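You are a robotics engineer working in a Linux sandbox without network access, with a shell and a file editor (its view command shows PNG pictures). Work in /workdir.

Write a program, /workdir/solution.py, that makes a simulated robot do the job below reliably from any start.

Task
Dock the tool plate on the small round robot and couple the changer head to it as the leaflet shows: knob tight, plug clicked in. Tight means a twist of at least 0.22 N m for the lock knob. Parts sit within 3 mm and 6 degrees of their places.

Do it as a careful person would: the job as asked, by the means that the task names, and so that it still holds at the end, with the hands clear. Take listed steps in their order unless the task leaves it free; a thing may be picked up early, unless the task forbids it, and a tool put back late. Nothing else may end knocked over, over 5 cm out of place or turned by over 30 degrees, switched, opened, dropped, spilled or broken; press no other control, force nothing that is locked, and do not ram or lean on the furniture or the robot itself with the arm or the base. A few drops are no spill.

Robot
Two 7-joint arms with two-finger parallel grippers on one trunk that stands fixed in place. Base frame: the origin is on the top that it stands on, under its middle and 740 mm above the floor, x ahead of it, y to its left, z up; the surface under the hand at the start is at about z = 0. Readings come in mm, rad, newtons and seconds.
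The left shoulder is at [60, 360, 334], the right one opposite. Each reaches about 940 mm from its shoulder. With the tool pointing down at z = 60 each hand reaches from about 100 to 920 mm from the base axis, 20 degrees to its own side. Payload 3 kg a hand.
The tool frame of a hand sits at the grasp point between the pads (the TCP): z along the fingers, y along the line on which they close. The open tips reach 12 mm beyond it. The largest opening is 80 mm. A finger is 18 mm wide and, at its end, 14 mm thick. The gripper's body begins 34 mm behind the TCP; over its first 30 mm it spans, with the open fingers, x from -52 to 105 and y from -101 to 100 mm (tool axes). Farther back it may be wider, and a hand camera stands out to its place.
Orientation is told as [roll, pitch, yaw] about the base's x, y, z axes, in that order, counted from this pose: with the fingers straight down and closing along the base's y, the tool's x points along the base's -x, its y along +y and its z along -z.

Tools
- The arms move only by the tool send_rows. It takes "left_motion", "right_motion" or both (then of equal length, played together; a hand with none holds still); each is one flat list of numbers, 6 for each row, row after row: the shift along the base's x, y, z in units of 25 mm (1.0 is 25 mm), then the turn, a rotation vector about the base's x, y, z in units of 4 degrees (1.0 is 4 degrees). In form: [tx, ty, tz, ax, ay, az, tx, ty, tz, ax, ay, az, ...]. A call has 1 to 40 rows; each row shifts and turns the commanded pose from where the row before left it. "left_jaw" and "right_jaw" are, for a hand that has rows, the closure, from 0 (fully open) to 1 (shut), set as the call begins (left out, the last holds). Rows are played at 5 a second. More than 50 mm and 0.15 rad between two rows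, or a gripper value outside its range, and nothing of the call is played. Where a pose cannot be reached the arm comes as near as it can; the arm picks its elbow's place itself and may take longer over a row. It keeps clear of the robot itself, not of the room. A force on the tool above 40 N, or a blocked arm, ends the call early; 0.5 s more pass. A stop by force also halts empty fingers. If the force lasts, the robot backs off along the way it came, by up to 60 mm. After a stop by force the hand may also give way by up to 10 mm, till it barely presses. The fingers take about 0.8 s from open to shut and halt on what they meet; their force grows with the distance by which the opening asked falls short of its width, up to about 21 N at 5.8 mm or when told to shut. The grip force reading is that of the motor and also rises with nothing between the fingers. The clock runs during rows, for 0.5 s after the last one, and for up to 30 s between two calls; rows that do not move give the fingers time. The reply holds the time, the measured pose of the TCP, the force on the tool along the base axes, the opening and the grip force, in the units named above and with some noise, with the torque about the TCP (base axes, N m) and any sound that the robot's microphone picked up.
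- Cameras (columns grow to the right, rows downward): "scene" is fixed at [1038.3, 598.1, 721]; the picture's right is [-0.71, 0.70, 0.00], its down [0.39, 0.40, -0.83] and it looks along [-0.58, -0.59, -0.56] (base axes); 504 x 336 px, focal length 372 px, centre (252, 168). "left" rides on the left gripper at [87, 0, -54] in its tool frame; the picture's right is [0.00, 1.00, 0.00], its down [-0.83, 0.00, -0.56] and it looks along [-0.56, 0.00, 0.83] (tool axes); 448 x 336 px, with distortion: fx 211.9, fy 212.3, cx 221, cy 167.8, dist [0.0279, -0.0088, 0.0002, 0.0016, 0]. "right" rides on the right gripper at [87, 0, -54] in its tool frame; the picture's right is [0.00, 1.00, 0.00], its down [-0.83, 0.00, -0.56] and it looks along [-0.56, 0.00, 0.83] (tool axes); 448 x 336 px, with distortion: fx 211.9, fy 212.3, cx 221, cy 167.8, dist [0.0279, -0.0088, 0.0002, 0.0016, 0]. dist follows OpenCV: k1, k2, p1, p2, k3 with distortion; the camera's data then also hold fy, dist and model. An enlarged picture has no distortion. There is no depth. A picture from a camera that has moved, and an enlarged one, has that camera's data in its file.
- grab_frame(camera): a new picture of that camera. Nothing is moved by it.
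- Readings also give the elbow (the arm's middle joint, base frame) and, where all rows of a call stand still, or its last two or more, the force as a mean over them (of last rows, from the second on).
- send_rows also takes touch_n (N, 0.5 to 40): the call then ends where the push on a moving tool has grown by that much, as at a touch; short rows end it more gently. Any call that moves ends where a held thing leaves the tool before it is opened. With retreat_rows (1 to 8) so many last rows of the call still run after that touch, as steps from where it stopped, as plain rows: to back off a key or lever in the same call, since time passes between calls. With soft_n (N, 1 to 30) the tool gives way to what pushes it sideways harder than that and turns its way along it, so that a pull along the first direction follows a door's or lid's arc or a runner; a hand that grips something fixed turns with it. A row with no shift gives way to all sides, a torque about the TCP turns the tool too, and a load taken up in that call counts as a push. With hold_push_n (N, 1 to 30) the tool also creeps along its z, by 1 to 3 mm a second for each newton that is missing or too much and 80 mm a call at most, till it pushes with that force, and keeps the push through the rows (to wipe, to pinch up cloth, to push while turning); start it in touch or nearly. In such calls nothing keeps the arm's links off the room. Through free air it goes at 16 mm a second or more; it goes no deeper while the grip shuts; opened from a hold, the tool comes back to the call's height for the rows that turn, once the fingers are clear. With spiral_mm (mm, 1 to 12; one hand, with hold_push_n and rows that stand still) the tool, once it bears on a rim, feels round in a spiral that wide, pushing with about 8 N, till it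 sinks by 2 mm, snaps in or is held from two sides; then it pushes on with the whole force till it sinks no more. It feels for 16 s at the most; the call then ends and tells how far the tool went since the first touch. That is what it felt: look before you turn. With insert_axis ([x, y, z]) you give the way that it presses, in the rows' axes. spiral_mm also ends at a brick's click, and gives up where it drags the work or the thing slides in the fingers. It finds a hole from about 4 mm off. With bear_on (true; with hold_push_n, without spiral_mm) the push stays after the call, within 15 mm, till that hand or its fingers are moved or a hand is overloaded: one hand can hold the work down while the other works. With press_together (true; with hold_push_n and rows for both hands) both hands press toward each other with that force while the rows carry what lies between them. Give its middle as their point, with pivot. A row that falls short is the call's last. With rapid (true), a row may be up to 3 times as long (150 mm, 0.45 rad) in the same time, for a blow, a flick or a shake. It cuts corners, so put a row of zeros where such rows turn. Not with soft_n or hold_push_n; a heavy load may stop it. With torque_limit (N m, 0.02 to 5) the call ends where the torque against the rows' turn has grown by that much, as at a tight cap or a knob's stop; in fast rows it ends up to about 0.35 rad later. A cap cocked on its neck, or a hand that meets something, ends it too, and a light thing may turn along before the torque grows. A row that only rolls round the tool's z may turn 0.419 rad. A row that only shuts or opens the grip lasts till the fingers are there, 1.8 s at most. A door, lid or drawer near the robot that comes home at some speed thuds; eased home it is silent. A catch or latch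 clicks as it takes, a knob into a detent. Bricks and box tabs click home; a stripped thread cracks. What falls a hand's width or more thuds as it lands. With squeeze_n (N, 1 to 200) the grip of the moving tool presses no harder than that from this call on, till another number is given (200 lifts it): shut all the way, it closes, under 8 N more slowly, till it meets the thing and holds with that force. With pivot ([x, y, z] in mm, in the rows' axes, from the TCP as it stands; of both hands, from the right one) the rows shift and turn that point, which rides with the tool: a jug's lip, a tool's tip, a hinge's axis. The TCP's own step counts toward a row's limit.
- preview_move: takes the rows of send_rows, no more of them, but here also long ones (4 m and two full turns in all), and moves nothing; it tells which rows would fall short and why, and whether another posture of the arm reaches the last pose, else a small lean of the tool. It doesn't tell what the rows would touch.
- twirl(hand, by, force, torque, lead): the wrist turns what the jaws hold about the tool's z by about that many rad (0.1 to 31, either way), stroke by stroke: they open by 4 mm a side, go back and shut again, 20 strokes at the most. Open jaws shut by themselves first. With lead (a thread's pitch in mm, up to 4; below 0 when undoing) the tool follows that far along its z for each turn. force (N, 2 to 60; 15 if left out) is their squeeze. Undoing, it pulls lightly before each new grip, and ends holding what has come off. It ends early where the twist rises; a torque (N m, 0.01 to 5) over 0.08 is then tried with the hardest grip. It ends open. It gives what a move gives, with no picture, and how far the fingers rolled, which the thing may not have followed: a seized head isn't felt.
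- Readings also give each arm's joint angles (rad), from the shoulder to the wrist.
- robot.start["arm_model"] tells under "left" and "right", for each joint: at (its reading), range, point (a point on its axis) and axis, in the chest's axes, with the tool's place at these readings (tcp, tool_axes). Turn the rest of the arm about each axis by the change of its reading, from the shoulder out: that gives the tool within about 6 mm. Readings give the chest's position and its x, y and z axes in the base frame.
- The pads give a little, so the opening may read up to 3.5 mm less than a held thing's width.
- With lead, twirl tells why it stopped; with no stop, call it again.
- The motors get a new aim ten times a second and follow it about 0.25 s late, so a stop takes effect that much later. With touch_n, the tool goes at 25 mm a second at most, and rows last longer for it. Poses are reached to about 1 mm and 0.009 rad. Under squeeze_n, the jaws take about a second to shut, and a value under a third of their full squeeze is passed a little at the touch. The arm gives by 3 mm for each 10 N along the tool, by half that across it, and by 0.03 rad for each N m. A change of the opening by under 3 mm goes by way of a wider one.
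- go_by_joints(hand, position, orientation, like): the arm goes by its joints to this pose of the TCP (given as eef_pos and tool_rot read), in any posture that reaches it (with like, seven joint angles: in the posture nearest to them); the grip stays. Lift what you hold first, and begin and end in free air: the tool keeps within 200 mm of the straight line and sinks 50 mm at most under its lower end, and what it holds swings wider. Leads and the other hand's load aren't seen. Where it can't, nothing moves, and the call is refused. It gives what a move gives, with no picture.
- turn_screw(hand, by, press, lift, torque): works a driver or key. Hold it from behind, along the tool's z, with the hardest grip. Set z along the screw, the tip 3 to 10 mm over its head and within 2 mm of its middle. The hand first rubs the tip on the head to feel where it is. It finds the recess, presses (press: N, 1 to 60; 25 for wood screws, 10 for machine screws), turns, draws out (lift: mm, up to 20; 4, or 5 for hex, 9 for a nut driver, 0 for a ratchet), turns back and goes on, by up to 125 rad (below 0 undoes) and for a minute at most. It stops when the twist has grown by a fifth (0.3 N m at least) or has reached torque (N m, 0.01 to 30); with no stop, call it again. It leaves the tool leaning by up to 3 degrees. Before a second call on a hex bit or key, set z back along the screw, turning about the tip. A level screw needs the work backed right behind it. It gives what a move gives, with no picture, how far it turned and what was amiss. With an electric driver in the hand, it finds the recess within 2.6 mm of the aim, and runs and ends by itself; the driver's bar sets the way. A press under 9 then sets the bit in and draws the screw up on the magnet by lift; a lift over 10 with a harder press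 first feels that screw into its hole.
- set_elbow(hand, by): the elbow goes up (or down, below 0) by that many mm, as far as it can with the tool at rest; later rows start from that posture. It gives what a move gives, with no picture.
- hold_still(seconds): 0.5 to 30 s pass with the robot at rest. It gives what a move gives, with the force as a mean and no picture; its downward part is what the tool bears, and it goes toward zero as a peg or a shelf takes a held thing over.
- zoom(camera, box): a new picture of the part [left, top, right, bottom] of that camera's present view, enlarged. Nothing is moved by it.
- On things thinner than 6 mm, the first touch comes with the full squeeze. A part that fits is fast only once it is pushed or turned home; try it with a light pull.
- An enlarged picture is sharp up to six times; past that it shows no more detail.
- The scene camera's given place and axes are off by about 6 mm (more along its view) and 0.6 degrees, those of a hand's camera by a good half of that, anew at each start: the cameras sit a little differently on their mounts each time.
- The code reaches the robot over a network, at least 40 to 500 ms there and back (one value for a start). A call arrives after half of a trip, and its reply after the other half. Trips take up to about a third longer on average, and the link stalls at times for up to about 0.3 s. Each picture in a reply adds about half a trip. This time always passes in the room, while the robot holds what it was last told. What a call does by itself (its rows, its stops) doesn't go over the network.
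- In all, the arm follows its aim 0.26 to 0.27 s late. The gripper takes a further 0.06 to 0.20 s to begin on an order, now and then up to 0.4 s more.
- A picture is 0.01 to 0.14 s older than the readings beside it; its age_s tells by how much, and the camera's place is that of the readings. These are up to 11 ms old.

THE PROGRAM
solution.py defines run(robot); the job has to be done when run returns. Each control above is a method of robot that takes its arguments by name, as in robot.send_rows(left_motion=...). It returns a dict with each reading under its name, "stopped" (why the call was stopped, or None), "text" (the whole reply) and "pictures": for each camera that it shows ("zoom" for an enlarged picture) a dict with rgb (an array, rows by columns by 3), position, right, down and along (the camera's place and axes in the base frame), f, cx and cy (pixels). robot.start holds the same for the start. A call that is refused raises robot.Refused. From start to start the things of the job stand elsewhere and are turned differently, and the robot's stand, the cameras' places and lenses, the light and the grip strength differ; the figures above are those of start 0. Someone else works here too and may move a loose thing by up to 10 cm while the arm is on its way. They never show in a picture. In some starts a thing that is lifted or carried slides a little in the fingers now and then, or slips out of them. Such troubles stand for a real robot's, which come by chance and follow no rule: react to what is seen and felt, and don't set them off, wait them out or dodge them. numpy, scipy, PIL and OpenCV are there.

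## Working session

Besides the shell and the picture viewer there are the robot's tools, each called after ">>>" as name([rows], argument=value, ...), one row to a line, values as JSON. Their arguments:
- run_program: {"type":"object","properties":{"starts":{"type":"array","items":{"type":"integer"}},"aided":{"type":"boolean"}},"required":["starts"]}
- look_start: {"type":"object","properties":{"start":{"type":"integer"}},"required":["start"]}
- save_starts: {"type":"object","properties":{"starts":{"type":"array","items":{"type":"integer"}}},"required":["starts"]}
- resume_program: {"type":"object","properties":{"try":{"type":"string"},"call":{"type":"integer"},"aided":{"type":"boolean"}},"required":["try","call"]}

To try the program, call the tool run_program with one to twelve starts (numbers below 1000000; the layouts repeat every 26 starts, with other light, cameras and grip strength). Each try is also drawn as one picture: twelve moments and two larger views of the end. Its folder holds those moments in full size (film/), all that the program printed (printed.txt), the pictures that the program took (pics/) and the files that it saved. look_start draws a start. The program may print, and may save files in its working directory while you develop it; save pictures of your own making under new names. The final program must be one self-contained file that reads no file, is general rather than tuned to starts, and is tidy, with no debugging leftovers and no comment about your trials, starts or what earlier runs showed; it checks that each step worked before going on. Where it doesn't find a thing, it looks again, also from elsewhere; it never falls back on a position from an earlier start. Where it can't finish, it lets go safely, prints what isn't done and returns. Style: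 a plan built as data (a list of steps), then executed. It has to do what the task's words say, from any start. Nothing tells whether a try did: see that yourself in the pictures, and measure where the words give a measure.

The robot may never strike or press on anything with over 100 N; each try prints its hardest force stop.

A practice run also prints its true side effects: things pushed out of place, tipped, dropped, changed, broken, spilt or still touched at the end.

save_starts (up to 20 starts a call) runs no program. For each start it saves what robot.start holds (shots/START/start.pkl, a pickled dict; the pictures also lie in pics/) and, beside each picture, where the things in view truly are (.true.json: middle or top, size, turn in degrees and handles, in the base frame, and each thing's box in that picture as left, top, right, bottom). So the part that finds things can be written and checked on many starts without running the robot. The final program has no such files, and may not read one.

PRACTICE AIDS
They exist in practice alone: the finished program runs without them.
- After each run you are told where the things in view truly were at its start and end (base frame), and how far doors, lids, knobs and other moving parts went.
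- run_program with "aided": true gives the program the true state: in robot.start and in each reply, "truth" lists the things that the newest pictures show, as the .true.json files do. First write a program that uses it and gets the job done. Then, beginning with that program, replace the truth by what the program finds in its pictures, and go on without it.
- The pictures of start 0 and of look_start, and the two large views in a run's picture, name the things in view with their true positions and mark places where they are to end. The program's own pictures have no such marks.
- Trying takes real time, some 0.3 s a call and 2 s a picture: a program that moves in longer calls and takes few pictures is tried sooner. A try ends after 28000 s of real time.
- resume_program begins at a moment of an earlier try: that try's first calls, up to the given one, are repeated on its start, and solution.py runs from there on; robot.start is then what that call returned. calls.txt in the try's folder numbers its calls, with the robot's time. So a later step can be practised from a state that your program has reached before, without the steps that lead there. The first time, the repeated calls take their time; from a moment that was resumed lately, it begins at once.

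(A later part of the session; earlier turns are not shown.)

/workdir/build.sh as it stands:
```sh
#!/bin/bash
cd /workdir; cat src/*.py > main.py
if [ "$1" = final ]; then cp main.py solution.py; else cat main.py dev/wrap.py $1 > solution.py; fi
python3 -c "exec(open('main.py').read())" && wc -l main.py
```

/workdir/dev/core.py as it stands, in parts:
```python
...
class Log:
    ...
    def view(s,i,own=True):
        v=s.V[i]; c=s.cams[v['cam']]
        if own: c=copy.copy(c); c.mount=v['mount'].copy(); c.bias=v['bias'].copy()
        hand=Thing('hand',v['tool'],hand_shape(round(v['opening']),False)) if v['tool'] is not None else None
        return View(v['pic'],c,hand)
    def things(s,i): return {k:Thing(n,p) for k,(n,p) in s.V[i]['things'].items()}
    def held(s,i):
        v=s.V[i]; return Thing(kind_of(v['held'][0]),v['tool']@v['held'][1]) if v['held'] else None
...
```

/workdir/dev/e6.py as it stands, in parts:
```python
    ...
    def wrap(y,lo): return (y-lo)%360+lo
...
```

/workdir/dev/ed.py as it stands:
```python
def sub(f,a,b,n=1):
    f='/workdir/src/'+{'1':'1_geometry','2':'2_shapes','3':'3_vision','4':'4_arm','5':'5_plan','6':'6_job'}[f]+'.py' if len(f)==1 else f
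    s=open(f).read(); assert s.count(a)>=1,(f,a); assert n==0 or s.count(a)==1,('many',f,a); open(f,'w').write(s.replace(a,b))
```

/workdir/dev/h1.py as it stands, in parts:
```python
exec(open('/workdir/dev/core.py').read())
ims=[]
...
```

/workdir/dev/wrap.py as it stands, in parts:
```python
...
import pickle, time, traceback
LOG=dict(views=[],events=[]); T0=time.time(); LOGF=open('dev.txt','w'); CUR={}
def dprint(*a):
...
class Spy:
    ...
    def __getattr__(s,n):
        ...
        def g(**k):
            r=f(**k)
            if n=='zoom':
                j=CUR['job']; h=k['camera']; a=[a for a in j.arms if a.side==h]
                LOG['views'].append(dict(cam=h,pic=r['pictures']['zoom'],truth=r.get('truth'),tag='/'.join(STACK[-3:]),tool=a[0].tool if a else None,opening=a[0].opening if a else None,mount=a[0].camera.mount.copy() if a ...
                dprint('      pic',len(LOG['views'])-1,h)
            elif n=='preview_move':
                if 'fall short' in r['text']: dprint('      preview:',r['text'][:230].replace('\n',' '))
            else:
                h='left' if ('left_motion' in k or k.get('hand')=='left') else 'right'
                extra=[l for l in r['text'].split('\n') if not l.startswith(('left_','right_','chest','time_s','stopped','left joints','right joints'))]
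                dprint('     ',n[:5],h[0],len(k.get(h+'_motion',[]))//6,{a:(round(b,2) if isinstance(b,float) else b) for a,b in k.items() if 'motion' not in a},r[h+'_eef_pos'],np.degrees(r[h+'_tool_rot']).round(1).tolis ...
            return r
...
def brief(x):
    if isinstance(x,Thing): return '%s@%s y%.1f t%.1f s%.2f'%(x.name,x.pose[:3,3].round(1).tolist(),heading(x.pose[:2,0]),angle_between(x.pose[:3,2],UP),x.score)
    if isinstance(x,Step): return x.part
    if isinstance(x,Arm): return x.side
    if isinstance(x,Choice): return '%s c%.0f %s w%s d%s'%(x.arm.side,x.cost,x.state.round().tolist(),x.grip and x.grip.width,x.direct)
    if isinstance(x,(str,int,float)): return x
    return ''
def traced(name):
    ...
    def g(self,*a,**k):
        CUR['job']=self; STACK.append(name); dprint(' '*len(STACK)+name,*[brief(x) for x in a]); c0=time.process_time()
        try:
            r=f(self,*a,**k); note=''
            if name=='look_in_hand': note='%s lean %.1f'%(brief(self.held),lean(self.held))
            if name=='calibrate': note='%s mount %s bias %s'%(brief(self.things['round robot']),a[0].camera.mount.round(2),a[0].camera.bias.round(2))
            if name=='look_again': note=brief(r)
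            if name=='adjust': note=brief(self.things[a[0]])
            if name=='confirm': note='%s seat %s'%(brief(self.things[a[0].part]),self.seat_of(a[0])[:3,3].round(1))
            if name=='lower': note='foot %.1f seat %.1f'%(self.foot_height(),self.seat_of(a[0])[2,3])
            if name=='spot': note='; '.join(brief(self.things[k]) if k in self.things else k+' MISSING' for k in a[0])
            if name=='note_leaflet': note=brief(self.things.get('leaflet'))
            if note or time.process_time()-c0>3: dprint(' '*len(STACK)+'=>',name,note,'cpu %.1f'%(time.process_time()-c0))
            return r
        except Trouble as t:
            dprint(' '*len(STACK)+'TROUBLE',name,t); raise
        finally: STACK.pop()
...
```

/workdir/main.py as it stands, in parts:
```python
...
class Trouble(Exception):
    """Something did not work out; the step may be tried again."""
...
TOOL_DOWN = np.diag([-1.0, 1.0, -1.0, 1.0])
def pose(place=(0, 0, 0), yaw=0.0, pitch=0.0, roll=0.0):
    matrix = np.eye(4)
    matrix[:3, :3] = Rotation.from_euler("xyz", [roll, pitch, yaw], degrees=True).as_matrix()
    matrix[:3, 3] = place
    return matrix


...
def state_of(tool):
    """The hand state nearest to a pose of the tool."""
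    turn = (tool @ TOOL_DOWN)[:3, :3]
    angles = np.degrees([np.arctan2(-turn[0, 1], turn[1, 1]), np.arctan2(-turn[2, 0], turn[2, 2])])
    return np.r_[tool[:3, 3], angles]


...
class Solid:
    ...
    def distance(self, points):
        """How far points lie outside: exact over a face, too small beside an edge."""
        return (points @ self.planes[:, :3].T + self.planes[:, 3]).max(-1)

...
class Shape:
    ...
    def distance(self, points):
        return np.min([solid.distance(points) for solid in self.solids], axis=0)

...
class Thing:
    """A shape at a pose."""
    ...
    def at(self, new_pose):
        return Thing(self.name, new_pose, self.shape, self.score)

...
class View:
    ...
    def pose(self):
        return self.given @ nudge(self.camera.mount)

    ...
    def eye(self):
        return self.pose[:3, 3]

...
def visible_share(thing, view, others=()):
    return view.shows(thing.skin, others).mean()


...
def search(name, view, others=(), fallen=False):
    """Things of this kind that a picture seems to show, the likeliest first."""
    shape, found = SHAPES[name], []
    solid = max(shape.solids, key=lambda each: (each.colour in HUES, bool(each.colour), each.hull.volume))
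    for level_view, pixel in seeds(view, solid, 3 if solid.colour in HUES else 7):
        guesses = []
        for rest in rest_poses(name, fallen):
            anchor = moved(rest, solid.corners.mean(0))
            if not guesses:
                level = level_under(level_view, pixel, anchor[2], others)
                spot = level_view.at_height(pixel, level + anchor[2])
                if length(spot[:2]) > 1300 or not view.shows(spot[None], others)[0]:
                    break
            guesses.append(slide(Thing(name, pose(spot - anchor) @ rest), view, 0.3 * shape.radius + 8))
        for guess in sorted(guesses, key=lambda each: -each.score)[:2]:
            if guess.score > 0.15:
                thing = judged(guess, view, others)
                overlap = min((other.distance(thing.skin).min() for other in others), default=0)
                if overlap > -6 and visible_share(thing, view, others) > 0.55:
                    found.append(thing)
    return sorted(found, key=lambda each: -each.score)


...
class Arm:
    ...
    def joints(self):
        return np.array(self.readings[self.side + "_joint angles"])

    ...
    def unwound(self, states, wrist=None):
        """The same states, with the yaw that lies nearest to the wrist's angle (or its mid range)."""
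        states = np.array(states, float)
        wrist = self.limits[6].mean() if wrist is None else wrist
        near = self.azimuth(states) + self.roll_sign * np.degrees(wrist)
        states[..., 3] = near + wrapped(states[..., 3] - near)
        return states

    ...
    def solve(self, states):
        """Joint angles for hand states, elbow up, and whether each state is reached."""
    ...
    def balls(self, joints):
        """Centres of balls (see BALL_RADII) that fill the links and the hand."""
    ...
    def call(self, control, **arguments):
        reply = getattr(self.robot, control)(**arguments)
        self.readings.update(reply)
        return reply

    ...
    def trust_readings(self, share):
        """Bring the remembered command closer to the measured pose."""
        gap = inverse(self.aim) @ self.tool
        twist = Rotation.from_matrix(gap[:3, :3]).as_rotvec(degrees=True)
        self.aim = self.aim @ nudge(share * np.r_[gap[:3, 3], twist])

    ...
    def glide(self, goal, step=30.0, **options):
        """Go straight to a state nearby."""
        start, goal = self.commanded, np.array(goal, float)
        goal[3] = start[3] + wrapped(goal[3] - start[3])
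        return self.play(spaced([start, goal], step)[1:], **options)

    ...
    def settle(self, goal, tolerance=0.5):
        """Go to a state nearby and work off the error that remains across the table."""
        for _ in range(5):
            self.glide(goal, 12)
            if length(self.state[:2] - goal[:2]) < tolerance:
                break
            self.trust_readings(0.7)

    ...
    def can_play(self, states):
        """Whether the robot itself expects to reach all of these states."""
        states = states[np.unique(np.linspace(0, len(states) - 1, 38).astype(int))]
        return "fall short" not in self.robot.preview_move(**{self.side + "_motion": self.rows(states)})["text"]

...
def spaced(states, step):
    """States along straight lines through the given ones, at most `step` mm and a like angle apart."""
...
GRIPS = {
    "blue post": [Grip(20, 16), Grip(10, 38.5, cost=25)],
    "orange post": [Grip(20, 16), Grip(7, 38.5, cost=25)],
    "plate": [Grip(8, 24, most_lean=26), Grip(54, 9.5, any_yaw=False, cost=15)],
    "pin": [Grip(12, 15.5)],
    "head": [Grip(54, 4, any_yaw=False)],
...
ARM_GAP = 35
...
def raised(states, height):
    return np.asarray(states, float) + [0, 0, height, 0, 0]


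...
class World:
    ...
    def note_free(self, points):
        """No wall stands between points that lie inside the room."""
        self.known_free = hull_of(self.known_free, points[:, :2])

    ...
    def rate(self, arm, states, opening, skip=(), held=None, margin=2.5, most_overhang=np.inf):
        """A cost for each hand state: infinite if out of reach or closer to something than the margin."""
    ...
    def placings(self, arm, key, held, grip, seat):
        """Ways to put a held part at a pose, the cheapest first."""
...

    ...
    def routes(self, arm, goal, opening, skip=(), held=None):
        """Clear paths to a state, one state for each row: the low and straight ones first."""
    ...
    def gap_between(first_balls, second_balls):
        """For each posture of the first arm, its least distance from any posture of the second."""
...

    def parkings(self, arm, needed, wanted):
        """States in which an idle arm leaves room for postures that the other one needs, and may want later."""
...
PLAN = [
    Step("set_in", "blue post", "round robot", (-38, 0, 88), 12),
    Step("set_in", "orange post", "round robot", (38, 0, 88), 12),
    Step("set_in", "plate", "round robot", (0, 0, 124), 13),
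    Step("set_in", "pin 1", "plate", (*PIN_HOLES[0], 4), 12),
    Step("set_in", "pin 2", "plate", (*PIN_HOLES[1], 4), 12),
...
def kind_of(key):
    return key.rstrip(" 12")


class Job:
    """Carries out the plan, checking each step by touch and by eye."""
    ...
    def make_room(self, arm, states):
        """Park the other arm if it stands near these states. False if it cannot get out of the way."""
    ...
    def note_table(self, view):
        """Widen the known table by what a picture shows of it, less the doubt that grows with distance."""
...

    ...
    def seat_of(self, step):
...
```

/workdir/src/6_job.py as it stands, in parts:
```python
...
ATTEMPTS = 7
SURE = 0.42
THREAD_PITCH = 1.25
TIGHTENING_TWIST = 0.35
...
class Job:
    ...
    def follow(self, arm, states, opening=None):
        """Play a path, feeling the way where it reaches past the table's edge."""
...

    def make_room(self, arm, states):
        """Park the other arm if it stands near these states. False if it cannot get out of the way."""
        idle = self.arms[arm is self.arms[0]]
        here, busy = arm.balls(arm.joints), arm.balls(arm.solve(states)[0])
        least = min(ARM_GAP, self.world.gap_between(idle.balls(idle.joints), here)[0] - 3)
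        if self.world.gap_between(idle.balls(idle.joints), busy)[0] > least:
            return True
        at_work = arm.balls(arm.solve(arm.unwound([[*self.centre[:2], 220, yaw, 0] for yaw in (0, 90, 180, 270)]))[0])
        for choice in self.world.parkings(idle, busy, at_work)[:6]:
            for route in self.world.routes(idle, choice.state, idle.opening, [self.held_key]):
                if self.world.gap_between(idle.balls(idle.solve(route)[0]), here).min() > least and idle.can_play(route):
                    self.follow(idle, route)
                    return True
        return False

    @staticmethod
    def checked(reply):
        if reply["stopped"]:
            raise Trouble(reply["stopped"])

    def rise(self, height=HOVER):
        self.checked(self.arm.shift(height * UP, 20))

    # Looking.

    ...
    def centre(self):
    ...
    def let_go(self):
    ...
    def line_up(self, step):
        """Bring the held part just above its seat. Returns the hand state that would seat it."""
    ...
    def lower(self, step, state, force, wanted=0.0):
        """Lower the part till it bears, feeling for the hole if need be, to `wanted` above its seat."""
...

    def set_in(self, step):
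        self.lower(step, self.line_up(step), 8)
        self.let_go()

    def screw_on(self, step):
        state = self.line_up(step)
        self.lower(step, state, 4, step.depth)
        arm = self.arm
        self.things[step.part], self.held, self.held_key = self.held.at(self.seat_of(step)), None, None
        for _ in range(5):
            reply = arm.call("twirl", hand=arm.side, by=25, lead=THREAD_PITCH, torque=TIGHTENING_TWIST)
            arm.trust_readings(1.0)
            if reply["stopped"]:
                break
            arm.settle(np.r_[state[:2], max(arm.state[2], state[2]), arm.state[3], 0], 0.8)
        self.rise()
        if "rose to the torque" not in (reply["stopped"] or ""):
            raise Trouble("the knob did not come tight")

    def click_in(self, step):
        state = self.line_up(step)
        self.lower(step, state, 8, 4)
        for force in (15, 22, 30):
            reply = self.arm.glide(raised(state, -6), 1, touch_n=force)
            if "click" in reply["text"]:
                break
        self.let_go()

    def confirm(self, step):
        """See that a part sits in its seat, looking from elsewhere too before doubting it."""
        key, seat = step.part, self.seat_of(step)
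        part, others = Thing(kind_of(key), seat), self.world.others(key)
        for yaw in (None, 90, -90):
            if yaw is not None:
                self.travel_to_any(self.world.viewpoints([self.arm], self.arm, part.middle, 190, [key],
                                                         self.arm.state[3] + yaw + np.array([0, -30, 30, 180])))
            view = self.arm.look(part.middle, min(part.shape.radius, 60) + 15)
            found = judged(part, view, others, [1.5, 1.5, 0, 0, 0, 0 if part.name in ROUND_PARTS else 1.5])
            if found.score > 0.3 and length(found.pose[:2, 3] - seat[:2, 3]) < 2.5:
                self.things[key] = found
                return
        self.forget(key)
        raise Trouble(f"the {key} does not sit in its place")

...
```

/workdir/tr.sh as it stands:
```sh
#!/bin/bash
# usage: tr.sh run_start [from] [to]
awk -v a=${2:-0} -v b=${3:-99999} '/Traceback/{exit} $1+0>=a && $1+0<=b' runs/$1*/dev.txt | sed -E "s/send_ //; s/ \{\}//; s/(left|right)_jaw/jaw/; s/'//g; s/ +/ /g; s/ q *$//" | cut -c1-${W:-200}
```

```bash
cd /workdir && W=520 ./tr.sh 011_start0 300 | grep -v "pic [0-9]" | sed -E 's/the force on the tool changed by as much as was asked; the commanded pose now.*/TOUCH/' | awk '/lower head/{p=1} /carry_out knob/{p=0} /screw_on/{p=1} /carry_out plug/{p=0} /lower plug/{p=1} p'; grep -n "click" runs/011_start0/dev.txt | cut -c1-600
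```

```text
 311.5 lower head 8
 311.5 r 23 {touch_n: 8} [401.3, -80.2, 157.4] [-0.1, 14.5, -0.2] F [-0.3, 0.5, -3.4] w 53.8 q [0.4, 0.1, 0.2, 2.4, 0.2, 0.8, 0.5] stopped in row 23 (right hand): TOUCH
 316.9 => lower foot 140.1 seat 140.0 cpu 0.0
 316.9 let_go
 316.9 r 3 {jaw: 0.18} [401.3, -80.2, 157.4] [-0.1, 14.5, -0.2] F [0.7, -0.9, 0.5] w 65.9
 318.2 r 3 [401.5, -81.0, 211.1] [-0.1, 14.5, -0.2] F [0.0, -0.2, -0.5] w 65.9
 319.5 confirm head
 319.5 => confirm head@[401.0, -80.2, 140.0] y180.0 t0.0 s0.85 seat [400.5 -81. 140. ] cpu 0.2
 319.5 => carry_out cpu 4.5
 334.9 screw_on knob
 334.9 line_up knob
 334.9 r 13 [399.1, -82.4, 217.0] [-0.1, 0.3, 90.0] F [-1.0, 0.9, -0.4] w 35.3 q [0.3, -0.2, 0.4, 2.6, 0.1, 0.7, -0.9] 
 339.2 r 2 {touch_n: 5} [400.3, -79.6, 203.1] [-0.1, 0.3, 90.0] F [-0.2, 0.7, -0.6] w 35.3
 340.5 look_in_hand
 340.5 => look_in_hand knob@[-0.3, -0.5, 14.9] y180.0 t179.8 s0.78 lean 0.2 cpu 0.8
 340.5 adjust head 
 340.5 => adjust head@[401.5, -80.4, 140.0] y179.8 t0.0 s0.80 cpu 0.1
 340.5 r 1 {touch_n: 5} [401.6, -81.0, 197.2] [0.3, 0.0, 90.0] F [0.5, -0.4, -0.8] w 35.3
 342.5 r 1 [400.6, -80.3, 196.8] [0.2, 0.0, 90.0] F [0.1, 0.6, 0.2] w 35.3
 343.5 r 1 [402.1, -80.2, 196.8] [-0.5, -0.1, 90.0] F [-0.1, 0.3, -0.3] w 35.3
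 344.4 r 1 [401.0, -81.4, 196.5] [0.3, 0.0, 90.0] F [0.4, -0.6, -0.8] w 35.3
 345.3 r 1 [400.6, -80.0, 198.6] [0.2, 0.0, 90.0] F [-0.1, 0.1, 0.0] w 35.3
 346.3 r 1 [401.8, -81.0, 197.0] [-0.1, 0.3, 90.0] F [-1.3, 0.7, 0.1] w 35.3
 347.2 lower knob 4 12
 347.2 r 5 {touch_n: 4} [401.2, -80.6, 191.7] [-0.1, 0.3, 90.0] F [-0.9, 0.4, -0.5] w 35.3 q stopped in row 5 (right hand): TOUCH
 348.9 => lower foot 176.8 seat 166.0 cpu 0.0
 348.9 twirl r 0 {hand: right, by: 25, lead: 1.25, torque: 0.35} [400.4, -80.2, 190.8] [-0.3, 0.1, -60.2] F [0.6, 0.4, -0.3] w 54.6 q [0.2, -0.1, 0.4, 2.6, 0.1, 0.7, 1.7] [fingers rolled: 18.326, strokes: 7]
 414.7 r 1 [401.1, -81.2, 191.0] [0.1, 0.3, -60.2] F [0.2, -0.1, 0.6] w 54.6
 415.6 twirl r 0 {hand: right, by: 25, lead: 1.25, torque: 0.35} [401.0, -79.8, 186.1] [-0.6, 0.1, -60.2] F [-0.6, 0.4, 0.2] w 54.6 q [0.3, -0.1, 0.4, 2.6, 0.1, 0.6, 1.7] [fingers rolled: 15.708, strokes: 6]
 478.8 r 1 [401.0, -79.7, 186.2] [0.1, -0.2, -60.2] F [-0.3, 0.9, -0.1] w 54.6
 479.7 r 1 [400.8, -81.4, 186.0] [0.1, -0.2, -60.3] F [-0.3, -0.2, 0.9] w 54.6
 480.7 twirl r 0 {hand: right, by: 25, lead: 1.25, torque: 0.35} [400.8, -79.9, 187.1] [-0.4, -0.3, 27.6] F [0.7, 0.8, -0.3] w 54.1 q [0.3, -0.1, 0.4, 2.6, 0.0, 0.6, 0.2] the twist at the wrist rose to the torque asked for [fingers rolled: 10.926, strokes: 6]
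 541.7 r 3 [400.6, -78.6, 241.3] [0.1, -0.1, 27.6] F [0.5, -0.3, -0.4] w 54.1
 543.0 confirm knob
 543.0 => confirm knob@[400.4, -80.3, 166.0] y179.8 t0.0 s0.81 seat [401.5 -80.4 166. ] cpu 0.1
 543.0 => carry_out cpu 4.0
 573.9 lower plug 8 4
 573.9 l 7 {touch_n: 8} [336.1, -83.1, 186.7] [0.1, 0.5, -105.0] F [0.5, 0.9, -1.1] w 17.4 q stopped in row 7 (left hand): TOUCH
 576.2 => lower foot 159.3 seat 156.0 cpu 0.0
 576.2 l 10 {touch_n: 15} [336.5, -82.4, 182.8] [0.1, 0.4, -105.6] F [-1.3, 0.7, 9.7] w 17.4 q [heard: snap]
 578.9 l 2 {touch_n: 22} [336.6, -82.8, 182.7] [0.2, 0.3, -105.5] F [-2.4, 1.1, 14.9] w 17.4
 580.0 l 2 {touch_n: 30} [336.7, -82.6, 182.6] [0.1, 0.3, -105.5] F [-2.3, 0.6, 17.1] w 17.4
 581.1 let_go
 581.1 l 3 {jaw: 0.62} [336.6, -81.1, 178.3] [0.0, 0.4, -105.6] F [-1.4, -0.4, 7.7] w 29.9
 583.3 l 3 [334.7, -80.0, 229.2] [-0.2, 0.4, -105.1] F [-0.3, -0.5, 0.0] w 30.4
 584.6 confirm plug
 584.6 => confirm plug@[337.3, -80.4, 156.0] y179.6 t0.0 s0.80 seat [336.7 -80.4 156. ] cpu 0.2
 584.6 => carry_out cpu 4.8
362: 560.4   click_in plug
```

```bash
cd /workdir && W=330 ./tr.sh 011_start4 | awk '/carry_out knob/{p=1} p' | head -48 | sed -E 's/F \[[^]]*\] //'; echo;  W=700 ./tr.sh 011_start2 | grep "=> spot" | head -1;  W=230 ./tr.sh 011_start2 | awk '/carry_out pin 2/{p=1} p' | head -40 | sed -E 's/F \[[^]]*\] //'
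```

```text
 337.4 carry_out knob
 337.4 fetch knob
 337.4 find knob
 337.4 l 12 {jaw: 0.31} [152.0, -189.5, 69.7] [0.2, 0.3, 15.1] w 55.4 q [1.3, 0.5, 0.1, 2.2, -0.1, 0.5, 1.7] 
 344.1 pick knob left c39 [150.0, -192.0, 15.0, 15.0, 0.0] w35 dTrue
 344.1 look_again knob
 344.1 pic 46 left
 344.1 => look_again knob@[149.4, -191.7, 0.0] y0.0 t0.0 s0.77 cpu 0.3
 344.1 l 1 [151.0, -191.1, 62.0] [0.0, 0.3, 14.9] w 55.4
 345.8 l 1 [149.7, -191.0, 62.0] [0.0, -0.2, 14.9] w 55.4
 346.8 l 10 {touch_n: 6} [149.8, -191.3, 14.7] [0.0, -0.2, 14.9] w 55.4
 349.7 look_again knob
 349.7 pic 47 left
 349.7 => look_again knob@[149.5, -191.9, 0.0] y0.0 t0.0 s0.73 cpu 0.2
 349.7 l 1 [149.8, -191.2, 14.7] [0.0, -0.2, 14.9] w 55.4
 351.4 l 3 {jaw: 1.0} [149.8, -191.3, 14.7] [0.0, -0.2, 14.9] w 34.9
 353.2 l 3 [149.5, -190.8, 68.2] [0.1, -0.2, 14.9] w 34.9
 354.6 => fetch cpu 3.1
 354.6 screw_on knob
 354.6 line_up knob
 354.6 set_down knob
 354.6 l 1 [150.4, -198.8, 44.2] [0.0, -0.3, 14.9] w 34.7
 366.2 look_in_hand
 366.2 pic 48 left
 366.2 => look_in_hand knob@[-0.3, 0.8, 15.0] y180.0 t179.6 s0.79 lean 0.4 cpu 0.9
 366.2 l 3 [150.8, -199.9, 22.7] [0.0, -0.2, 14.9] w 34.7
 368.9 l 9 {touch_n: 3} [150.6, -199.7, 14.9] [0.0, -0.3, 14.9] w 34.7 q stopped in row 9 (left hand): the force on the tool changed by as much as was asked; the commanded pose now li 
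 371.4 let_go
 371.4 l 3 {jaw: 0.41} [150.6, -199.7, 14.8] [0.0, -0.3, 14.9] w 47.0
 373.1 l 3 [150.6, -199.5, 70.9] [0.0, -0.2, 14.9] w 47.0
 374.4 => set_down cpu 7.5
 374.4 TROUBLE line_up the knob has to be gripped anew
 374.4 TROUBLE screw_on the knob has to be gripped anew
 374.4 recover
 374.4 fetch knob
 374.4 find knob
 374.4 l 1 {jaw: 0.31} [150.4, -198.7, 70.5] [-0.3, -0.2, 15.4] w 54.7
 377.1 pick knob left c30 [150.0, -200.0, 15.0, 15.0, 0.0] w35 dTrue
 377.1 look_again knob
 377.1 pic 49 left
 377.1 => look_again knob@[150.5, -199.7, -0.0] y180.0 t0.0 s0.78 cpu 0.2
 377.1 l 1 [149.9, -198.7, 61.8] [-0.2, 0.1, 14.9] w 54.7
 378.8 l 10 {touch_n: 6} [150.8, -199.1, 14.2] [-0.2, 0.1, 15.0] w 54.7
 381.7 look_again knob
 381.7 pic 50 left
 381.7 => look_again knob@[150.5, -199.7, -0.0] y180.0 t0.0 s0.73 cpu 0.2
 381.7 l 1 [150.8, -199.0, 14.4] [-0.2, 0.1, 15.0] w 54.7
 383.4 l 3 {jaw: 1.0} [150.8, -199.2, 14.3] [0.3, 0.0, 15.0] w 34.5

 87.2 => spot holder@[409.7, 219.3, 0.0] y90.4 t0.0 s0.93; plate@[347.4, -291.4, -0.0] y-128.0 t0.0 s0.75; head@[574.7, -292.6, 0.0] y-55.8 t0.0 s0.77; knob@[145.9, 31.6, 0.0] y0.0 t0.0 s0.64; plug@[551.3, 134.7, -0.0] y0.0 t0.0 s0.80; blue post@[523.1, 356.5, 0.0] y0.0 t0.0 s0.89; orange post@[242.0, 63.7, -0.0] y0.0 t0.0 s0.82; pin@[341.9, 349.4, 0.0] y0.0 t0.0 s0.94; pin@[341.9, 349.4, 0.0] y0.0 t0.0 s0.94 cpu 12.2
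 237.9 carry_out pin 2
 237.9 fetch pin 2
 237.9 find pin 2
 237.9 l 10 {jaw: 0.6} [342.5, 352.5, 84.5] [0.0, 14.9, -30.0] w 32.7
 245.5 pick pin 2 left c37 [342.0, 349.0, 29.0, -30.0, 15.0] w12 dTrue
 245.5 look_again pin 2
 245.5 pic 37 left
 245.5 pic 38 left
 245.5 spot False
 245.5 => spot pin 2 MISSING cpu 0.2
 245.5 spot True
 245.5 => spot pin 2 MISSING cpu 0.5
 245.5 TROUBLE look_again the pin 2 is not where it was
 245.5 TROUBLE pick the pin 2 is not where it was
 245.5 TROUBLE fetch the pin 2 is not where it was
 245.5 recover
 245.5 fetch pin 2
 245.5 find pin 2
 245.5 l 4 {jaw: 0.0} [396.0, 319.3, 219.1] [0.2, 19.7, -30.2] w 79.6
 249.8 pic 39 left
 249.8 pic 40 left
 249.8 spot False
 249.8 => spot pin@[364.6, 303.3, 0.0] y0.0 t0.0 s0.47 cpu 0.4
 249.8 spot True
 249.8 => spot pin@[364.6, 303.3, 0.0] y0.0 t0.0 s0.47 cpu 0.0
 249.8 l 5 {jaw: 0.6} [364.8, 303.2, 83.4] [0.1, 5.0, -59.9] w 31.7
 259.8 pick pin 2 left c40 [365.0, 303.0, 28.0, -60.0, 5.0] w12 dTrue
 259.8 look_again pin 2
 259.8 pic 41 left
 259.8 pic 42 left
 259.8 spot False
 259.8 => spot pin@[426.8, 310.2, -0.0] y0.0 t0.0 s0.46 cpu 0.3
 259.8 spot True
 259.8 => spot pin@[426.8, 310.2, -0.0] y0.0 t0.0 s0.46 cpu 0.0
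 259.8 TROUBLE look_again the pin 2 is not where it was
 259.8 TROUBLE pick the pin 2 is not where it was
 259.8 TROUBLE fetch the pin 2 is not where it was
 259.8 recover
 259.8 fetch pin 2
 259.8 find pin 2
```

```bash
cd /workdir && python3 - <<'EOF'
exec(open('/workdir/dev/ed.py').read())
w='dev/wrap.py'
sub(w,"LOG=dict(views=[],events=[])","LOG=dict(views=[],snaps=[],moves=[])")
sub(w,"c0=time.process_time()\n","""c0=time.process_time()
        rd=self.arms[0].readings
        LOG['snaps'].append(dict(name=name,t=rd['time_s'],args=[brief(x) for x in a],readings={k:v for k,v in rd.items() if k not in ('pictures','truth','arm_model','text')},things={k:(t.name,t.pose.copy()) for k,t in self.things.items()},held=(self.held_key,self.held.pose.copy(),GRIPS[self.held.name].index(self.grip)) if self.held else None,table=self.world.table,free=self.world.known_free,arm=self.arm.side,cams={x.side:(x.camera.mount.copy(),x.camera.bias.copy()) for x in self.arms}))
""")
sub(w,"                extra=[","                LOG['moves'].append((n,h,k,{a:b for a,b in r.items() if a not in ('pictures','truth')}))\n                extra=[")
sub(w,"(r['stopped'] or '')[:110]","'TOUCH' if 'changed by as much' in (r['stopped'] or '') else (r['stopped'] or '').replace('stopped in ','')[:130]")
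EOF
cat >> dev/core.py <<'EOF'
class Mock:
    """kinematic stand-in: rows are played exactly"""
    class Refused(Exception): pass
    def __init__(s,start): s.start=start; s.job=None
    def preview_move(s,**k): return {'text':''}
    def send_rows(s,**k):
        h='left' if 'left_motion' in k else 'right'; arm=[a for a in s.job.arms if a.side==h][0]; T=arm.aim.copy()
        for r in np.reshape(k[h+'_motion'],(-1,6)): T[:3,3]+=25*r[:3]; T[:3,:3]=Rotation.from_rotvec(4*r[3:],degrees=True).as_matrix()@T[:3,:3]
        st=arm.unwound(state_of(T),arm.joints[6]+np.radians(np.reshape(k[h+'_motion'],(-1,6))[:,5].sum()*4)*arm.roll_sign); q=arm.solve(st[None])[0][0]
        print('   move',h,len(k[h+'_motion'])//6,st.round().tolist())
        out={h+'_eef_pos':T[:3,3]-arm.camera.bias,h+'_tool_rot':Rotation.from_matrix((T@TOOL_DOWN)[:3,:3]).as_euler('xyz'),h+'_joint angles':q,'stopped':None,'text':''}
        if h+'_jaw' in k: out[h+'_gripper_width']=80*(1-k[h+'_jaw'])
        return out
def job_at(L,name,t):
    S=min([s for s in L.L['snaps'] if s['name']==name],key=lambda s:abs(s['t']-t)); r=Mock(L.L['start']); j=r.job=Job(r)
    j.arms[0].readings.update(S['readings']); j.things.update({k:Thing(n,p) for k,(n,p) in S['things'].items()}); j.world.table=S['table']; j.world.known_free=S['free']
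    for a in j.arms:
        a.camera.mount,a.camera.bias=S['cams'][a.side]; a.aim=a.tool
        if a.side==S['arm']: j.arm=a
    if S['held']: j.held_key=S['held'][0]; j.held=Thing(kind_of(j.held_key),S['held'][1]); j.grip=GRIPS[j.held.name][S['held'][2]]
    return j
def step_of(k): return [s for s in PLAN if s.part==k][0]
EOF
cat > /tmp/t1.py <<'EOF'
exec(open('/workdir/dev/core.py').read())
L=Log('011_start4'); v=L.V[47]; r=Mock(L.L['start']); j=r.job=Job(r)
j.things.update(L.things(48))
for i in range(0,11): j.note_table(L.view(i))
j.world.note_free(L.view(0).eye[None])
for a,st in zip(j.arms,([149.5,-190.8,68.2,15,0],None)):
    if st is None:
        import re
        l=[l for l in open(L.dir+'/dev.txt') if ' r ' in l and 'send' in l and float(l.split()[0])<354][-1]; print(l)
        n=[float(x) for x in re.findall(r'-?\d+\.\d+',l[l.index('['):])]; st=[*n[:3],n[5],n[4]]
    st=np.array(st,float); a.readings.update({a.side+'_eef_pos':st[:3],a.side+'_tool_rot':np.radians([0,st[4],st[3]]),a.side+'_joint angles':a.solve(a.unwound(st[None]))[0][0]}); a.aim=a.tool
j.arm=j.arms[0]; j.held_key='knob'; j.held=Thing('knob',L.V[48]['held'][1]); j.grip=GRIPS['knob'][0]; j.arm.readings['left_gripper_width']=35
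seat=j.seat_of(step_of('knob'))
for c in j.world.placings(j.arm,'knob',j.held,j.grip,seat)[:5]:
    R=j.world.routes(j.arm,raised(c.state,34),35,['knob'],j.held); print(c.cost,c.state,len(R))
    if R: print(j.make_room(j.arm,R[0]))
st=spaced([j.arm.state,raised(j.arm.state,200)],35); print(j.world.rate(j.arm,st,35,['knob'],j.held))
EOF
python3 /tmp/t1.py
```

```text
 335.9       send_ r 3 {} [380.4, -197.7, 211.4] [0.2, 0.2, 90.0] F [-0.4, 0.5, 0.1] w 66.1 q   

14.979912314613268 [ 3.80341349e+02 -1.98549739e+02  1.80700000e+02 -1.04709645e+02
 -2.29183118e-01] 1
False
15.19403047529281 [ 3.80384691e+02 -1.98567435e+02  1.80700000e+02 -1.19709645e+02
 -2.29183118e-01] 1
False
15.198960137233687 [ 3.80294904e+02 -1.98543864e+02  1.80700000e+02 -8.97096448e+01
 -2.29183118e-01] 1
False
15.422506656257118 [ 3.80421976e+02 -1.98595746e+02  1.80700000e+02 -1.34709645e+02
 -2.29183118e-01] 1
False
15.428412350881588 [ 3.80248521e+02 -1.98550209e+02  1.80700000e+02 -7.47096448e+01
 -2.29183118e-01] 1
False
[0.1250411  0.12549504 0.1258565  0.12614241 0.12636777 0.12654486
 0.12668328]
```

```bash
cd /workdir && python3 - <<'EOF'
exec(open('/workdir/dev/ed.py').read())
s=open('src/6_job.py').read()
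a=s.index('    def make_room('); b=s.index('    @staticmethod\n    def checked')
s=s[:a]+'''    def other(self, arm):
        return self.arms[arm is self.arms[0]]

    def work_postures(self, arm):
        """The room that an arm takes up over the round robot."""
        return arm.balls(arm.solve(arm.unwound([[*self.centre[:2], 220, yaw, 0] for yaw in (0, 90, 180, 270)]))[0])

    def least_gap(self):
        """How near the arms may come: no nearer than they are, if that is too near already."""
        return min(ARM_GAP, self.world.gap_between(*(arm.balls(arm.joints) for arm in self.arms))[0] - 3)

    def make_room(self, arm, states):
        """See that the other arm is clear of these states and, on a change of arms, of the work."""
        idle, needed = self.other(arm), arm.balls(arm.solve(states)[0])
        standing = idle.balls(idle.joints)
        clear = self.world.gap_between(standing, needed)[0] > self.least_gap()
        if clear and (arm is self.arm or self.world.gap_between(standing, self.work_postures(arm))[0] > ARM_GAP):
            return True
        return self.park(idle, needed) or clear

    def park(self, arm, needed=None):
        """Take an arm out of the other one's way. False if there is no way out."""
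        other, held = self.other(arm), self.held if arm is self.arm else None
        standing, least = other.balls(other.joints), self.least_gap()
        for choice in self.world.parkings(arm, standing if needed is None else needed, self.work_postures(other))[:6]:
            for route in self.world.routes(arm, choice.state, arm.opening, [self.held_key], held):
                if self.world.gap_between(arm.balls(arm.solve(route)[0]), standing).min() > least and arm.can_play(route):
                    self.follow(arm, route)
                    return True
        return False

'''+s[b:]
a=s.index('    def set_in('); b=s.index('    def confirm(')
s=s[:a]+'''    def set_in(self, step):
        state = self.line_up(step)
        self.lower(step, state, 8)
        self.arm.settle(np.r_[state[:2], self.arm.state[2] + 0.5, state[3:]], 0.6)
        self.let_go()

    def screw_on(self, step):
        state = self.line_up(step)
        self.lower(step, state, 4, step.depth)
        arm = self.arm
        self.things[step.part], self.held, self.held_key = self.held.at(self.seat_of(step)), None, None
        for _ in range(5):
            reply = arm.call("twirl", hand=arm.side, by=25, lead=THREAD_PITCH, torque=TIGHTENING_TWIST)
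            arm.trust_readings(1.0)
            if reply["stopped"]:
                break
            arm.settle(np.r_[state[:2], max(arm.state[2], state[2]), arm.state[3], 0], 0.8)
        self.rise()
        if "rose to the torque" not in (reply["stopped"] or ""):
            raise Trouble("the knob did not come tight")

    def click_in(self, step):
        state = self.line_up(step)
        self.lower(step, state, 6, 4)
        for force in (15, 22, 30):
            reply = self.arm.glide(raised(state, -force / 3), 1, touch_n=force)
            if "snap" in reply["text"] or "click" in reply["text"]:
                break
        self.arm.glide(np.r_[state[:2], self.arm.state[2], state[3:]], 2)
        self.let_go()

'''+s[b:]
open('src/6_job.py','w').write(s)
sub('3','''                overlap = min((other.distance(thing.skin).min() for other in others), default=0)
                if overlap > -6 and visible_share(thing, view, others) > 0.55:''','''                clash = any(other.distance(thing.skin).min() < -6 or other.distance(thing.middle) < 3 for other in others)
                if not clash and visible_share(thing, view, others) > 0.55:''')
sub('6','SURE = 0.42','SURE = 0.5')
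EOF
./build.sh
```

```text
1720 main.py
```

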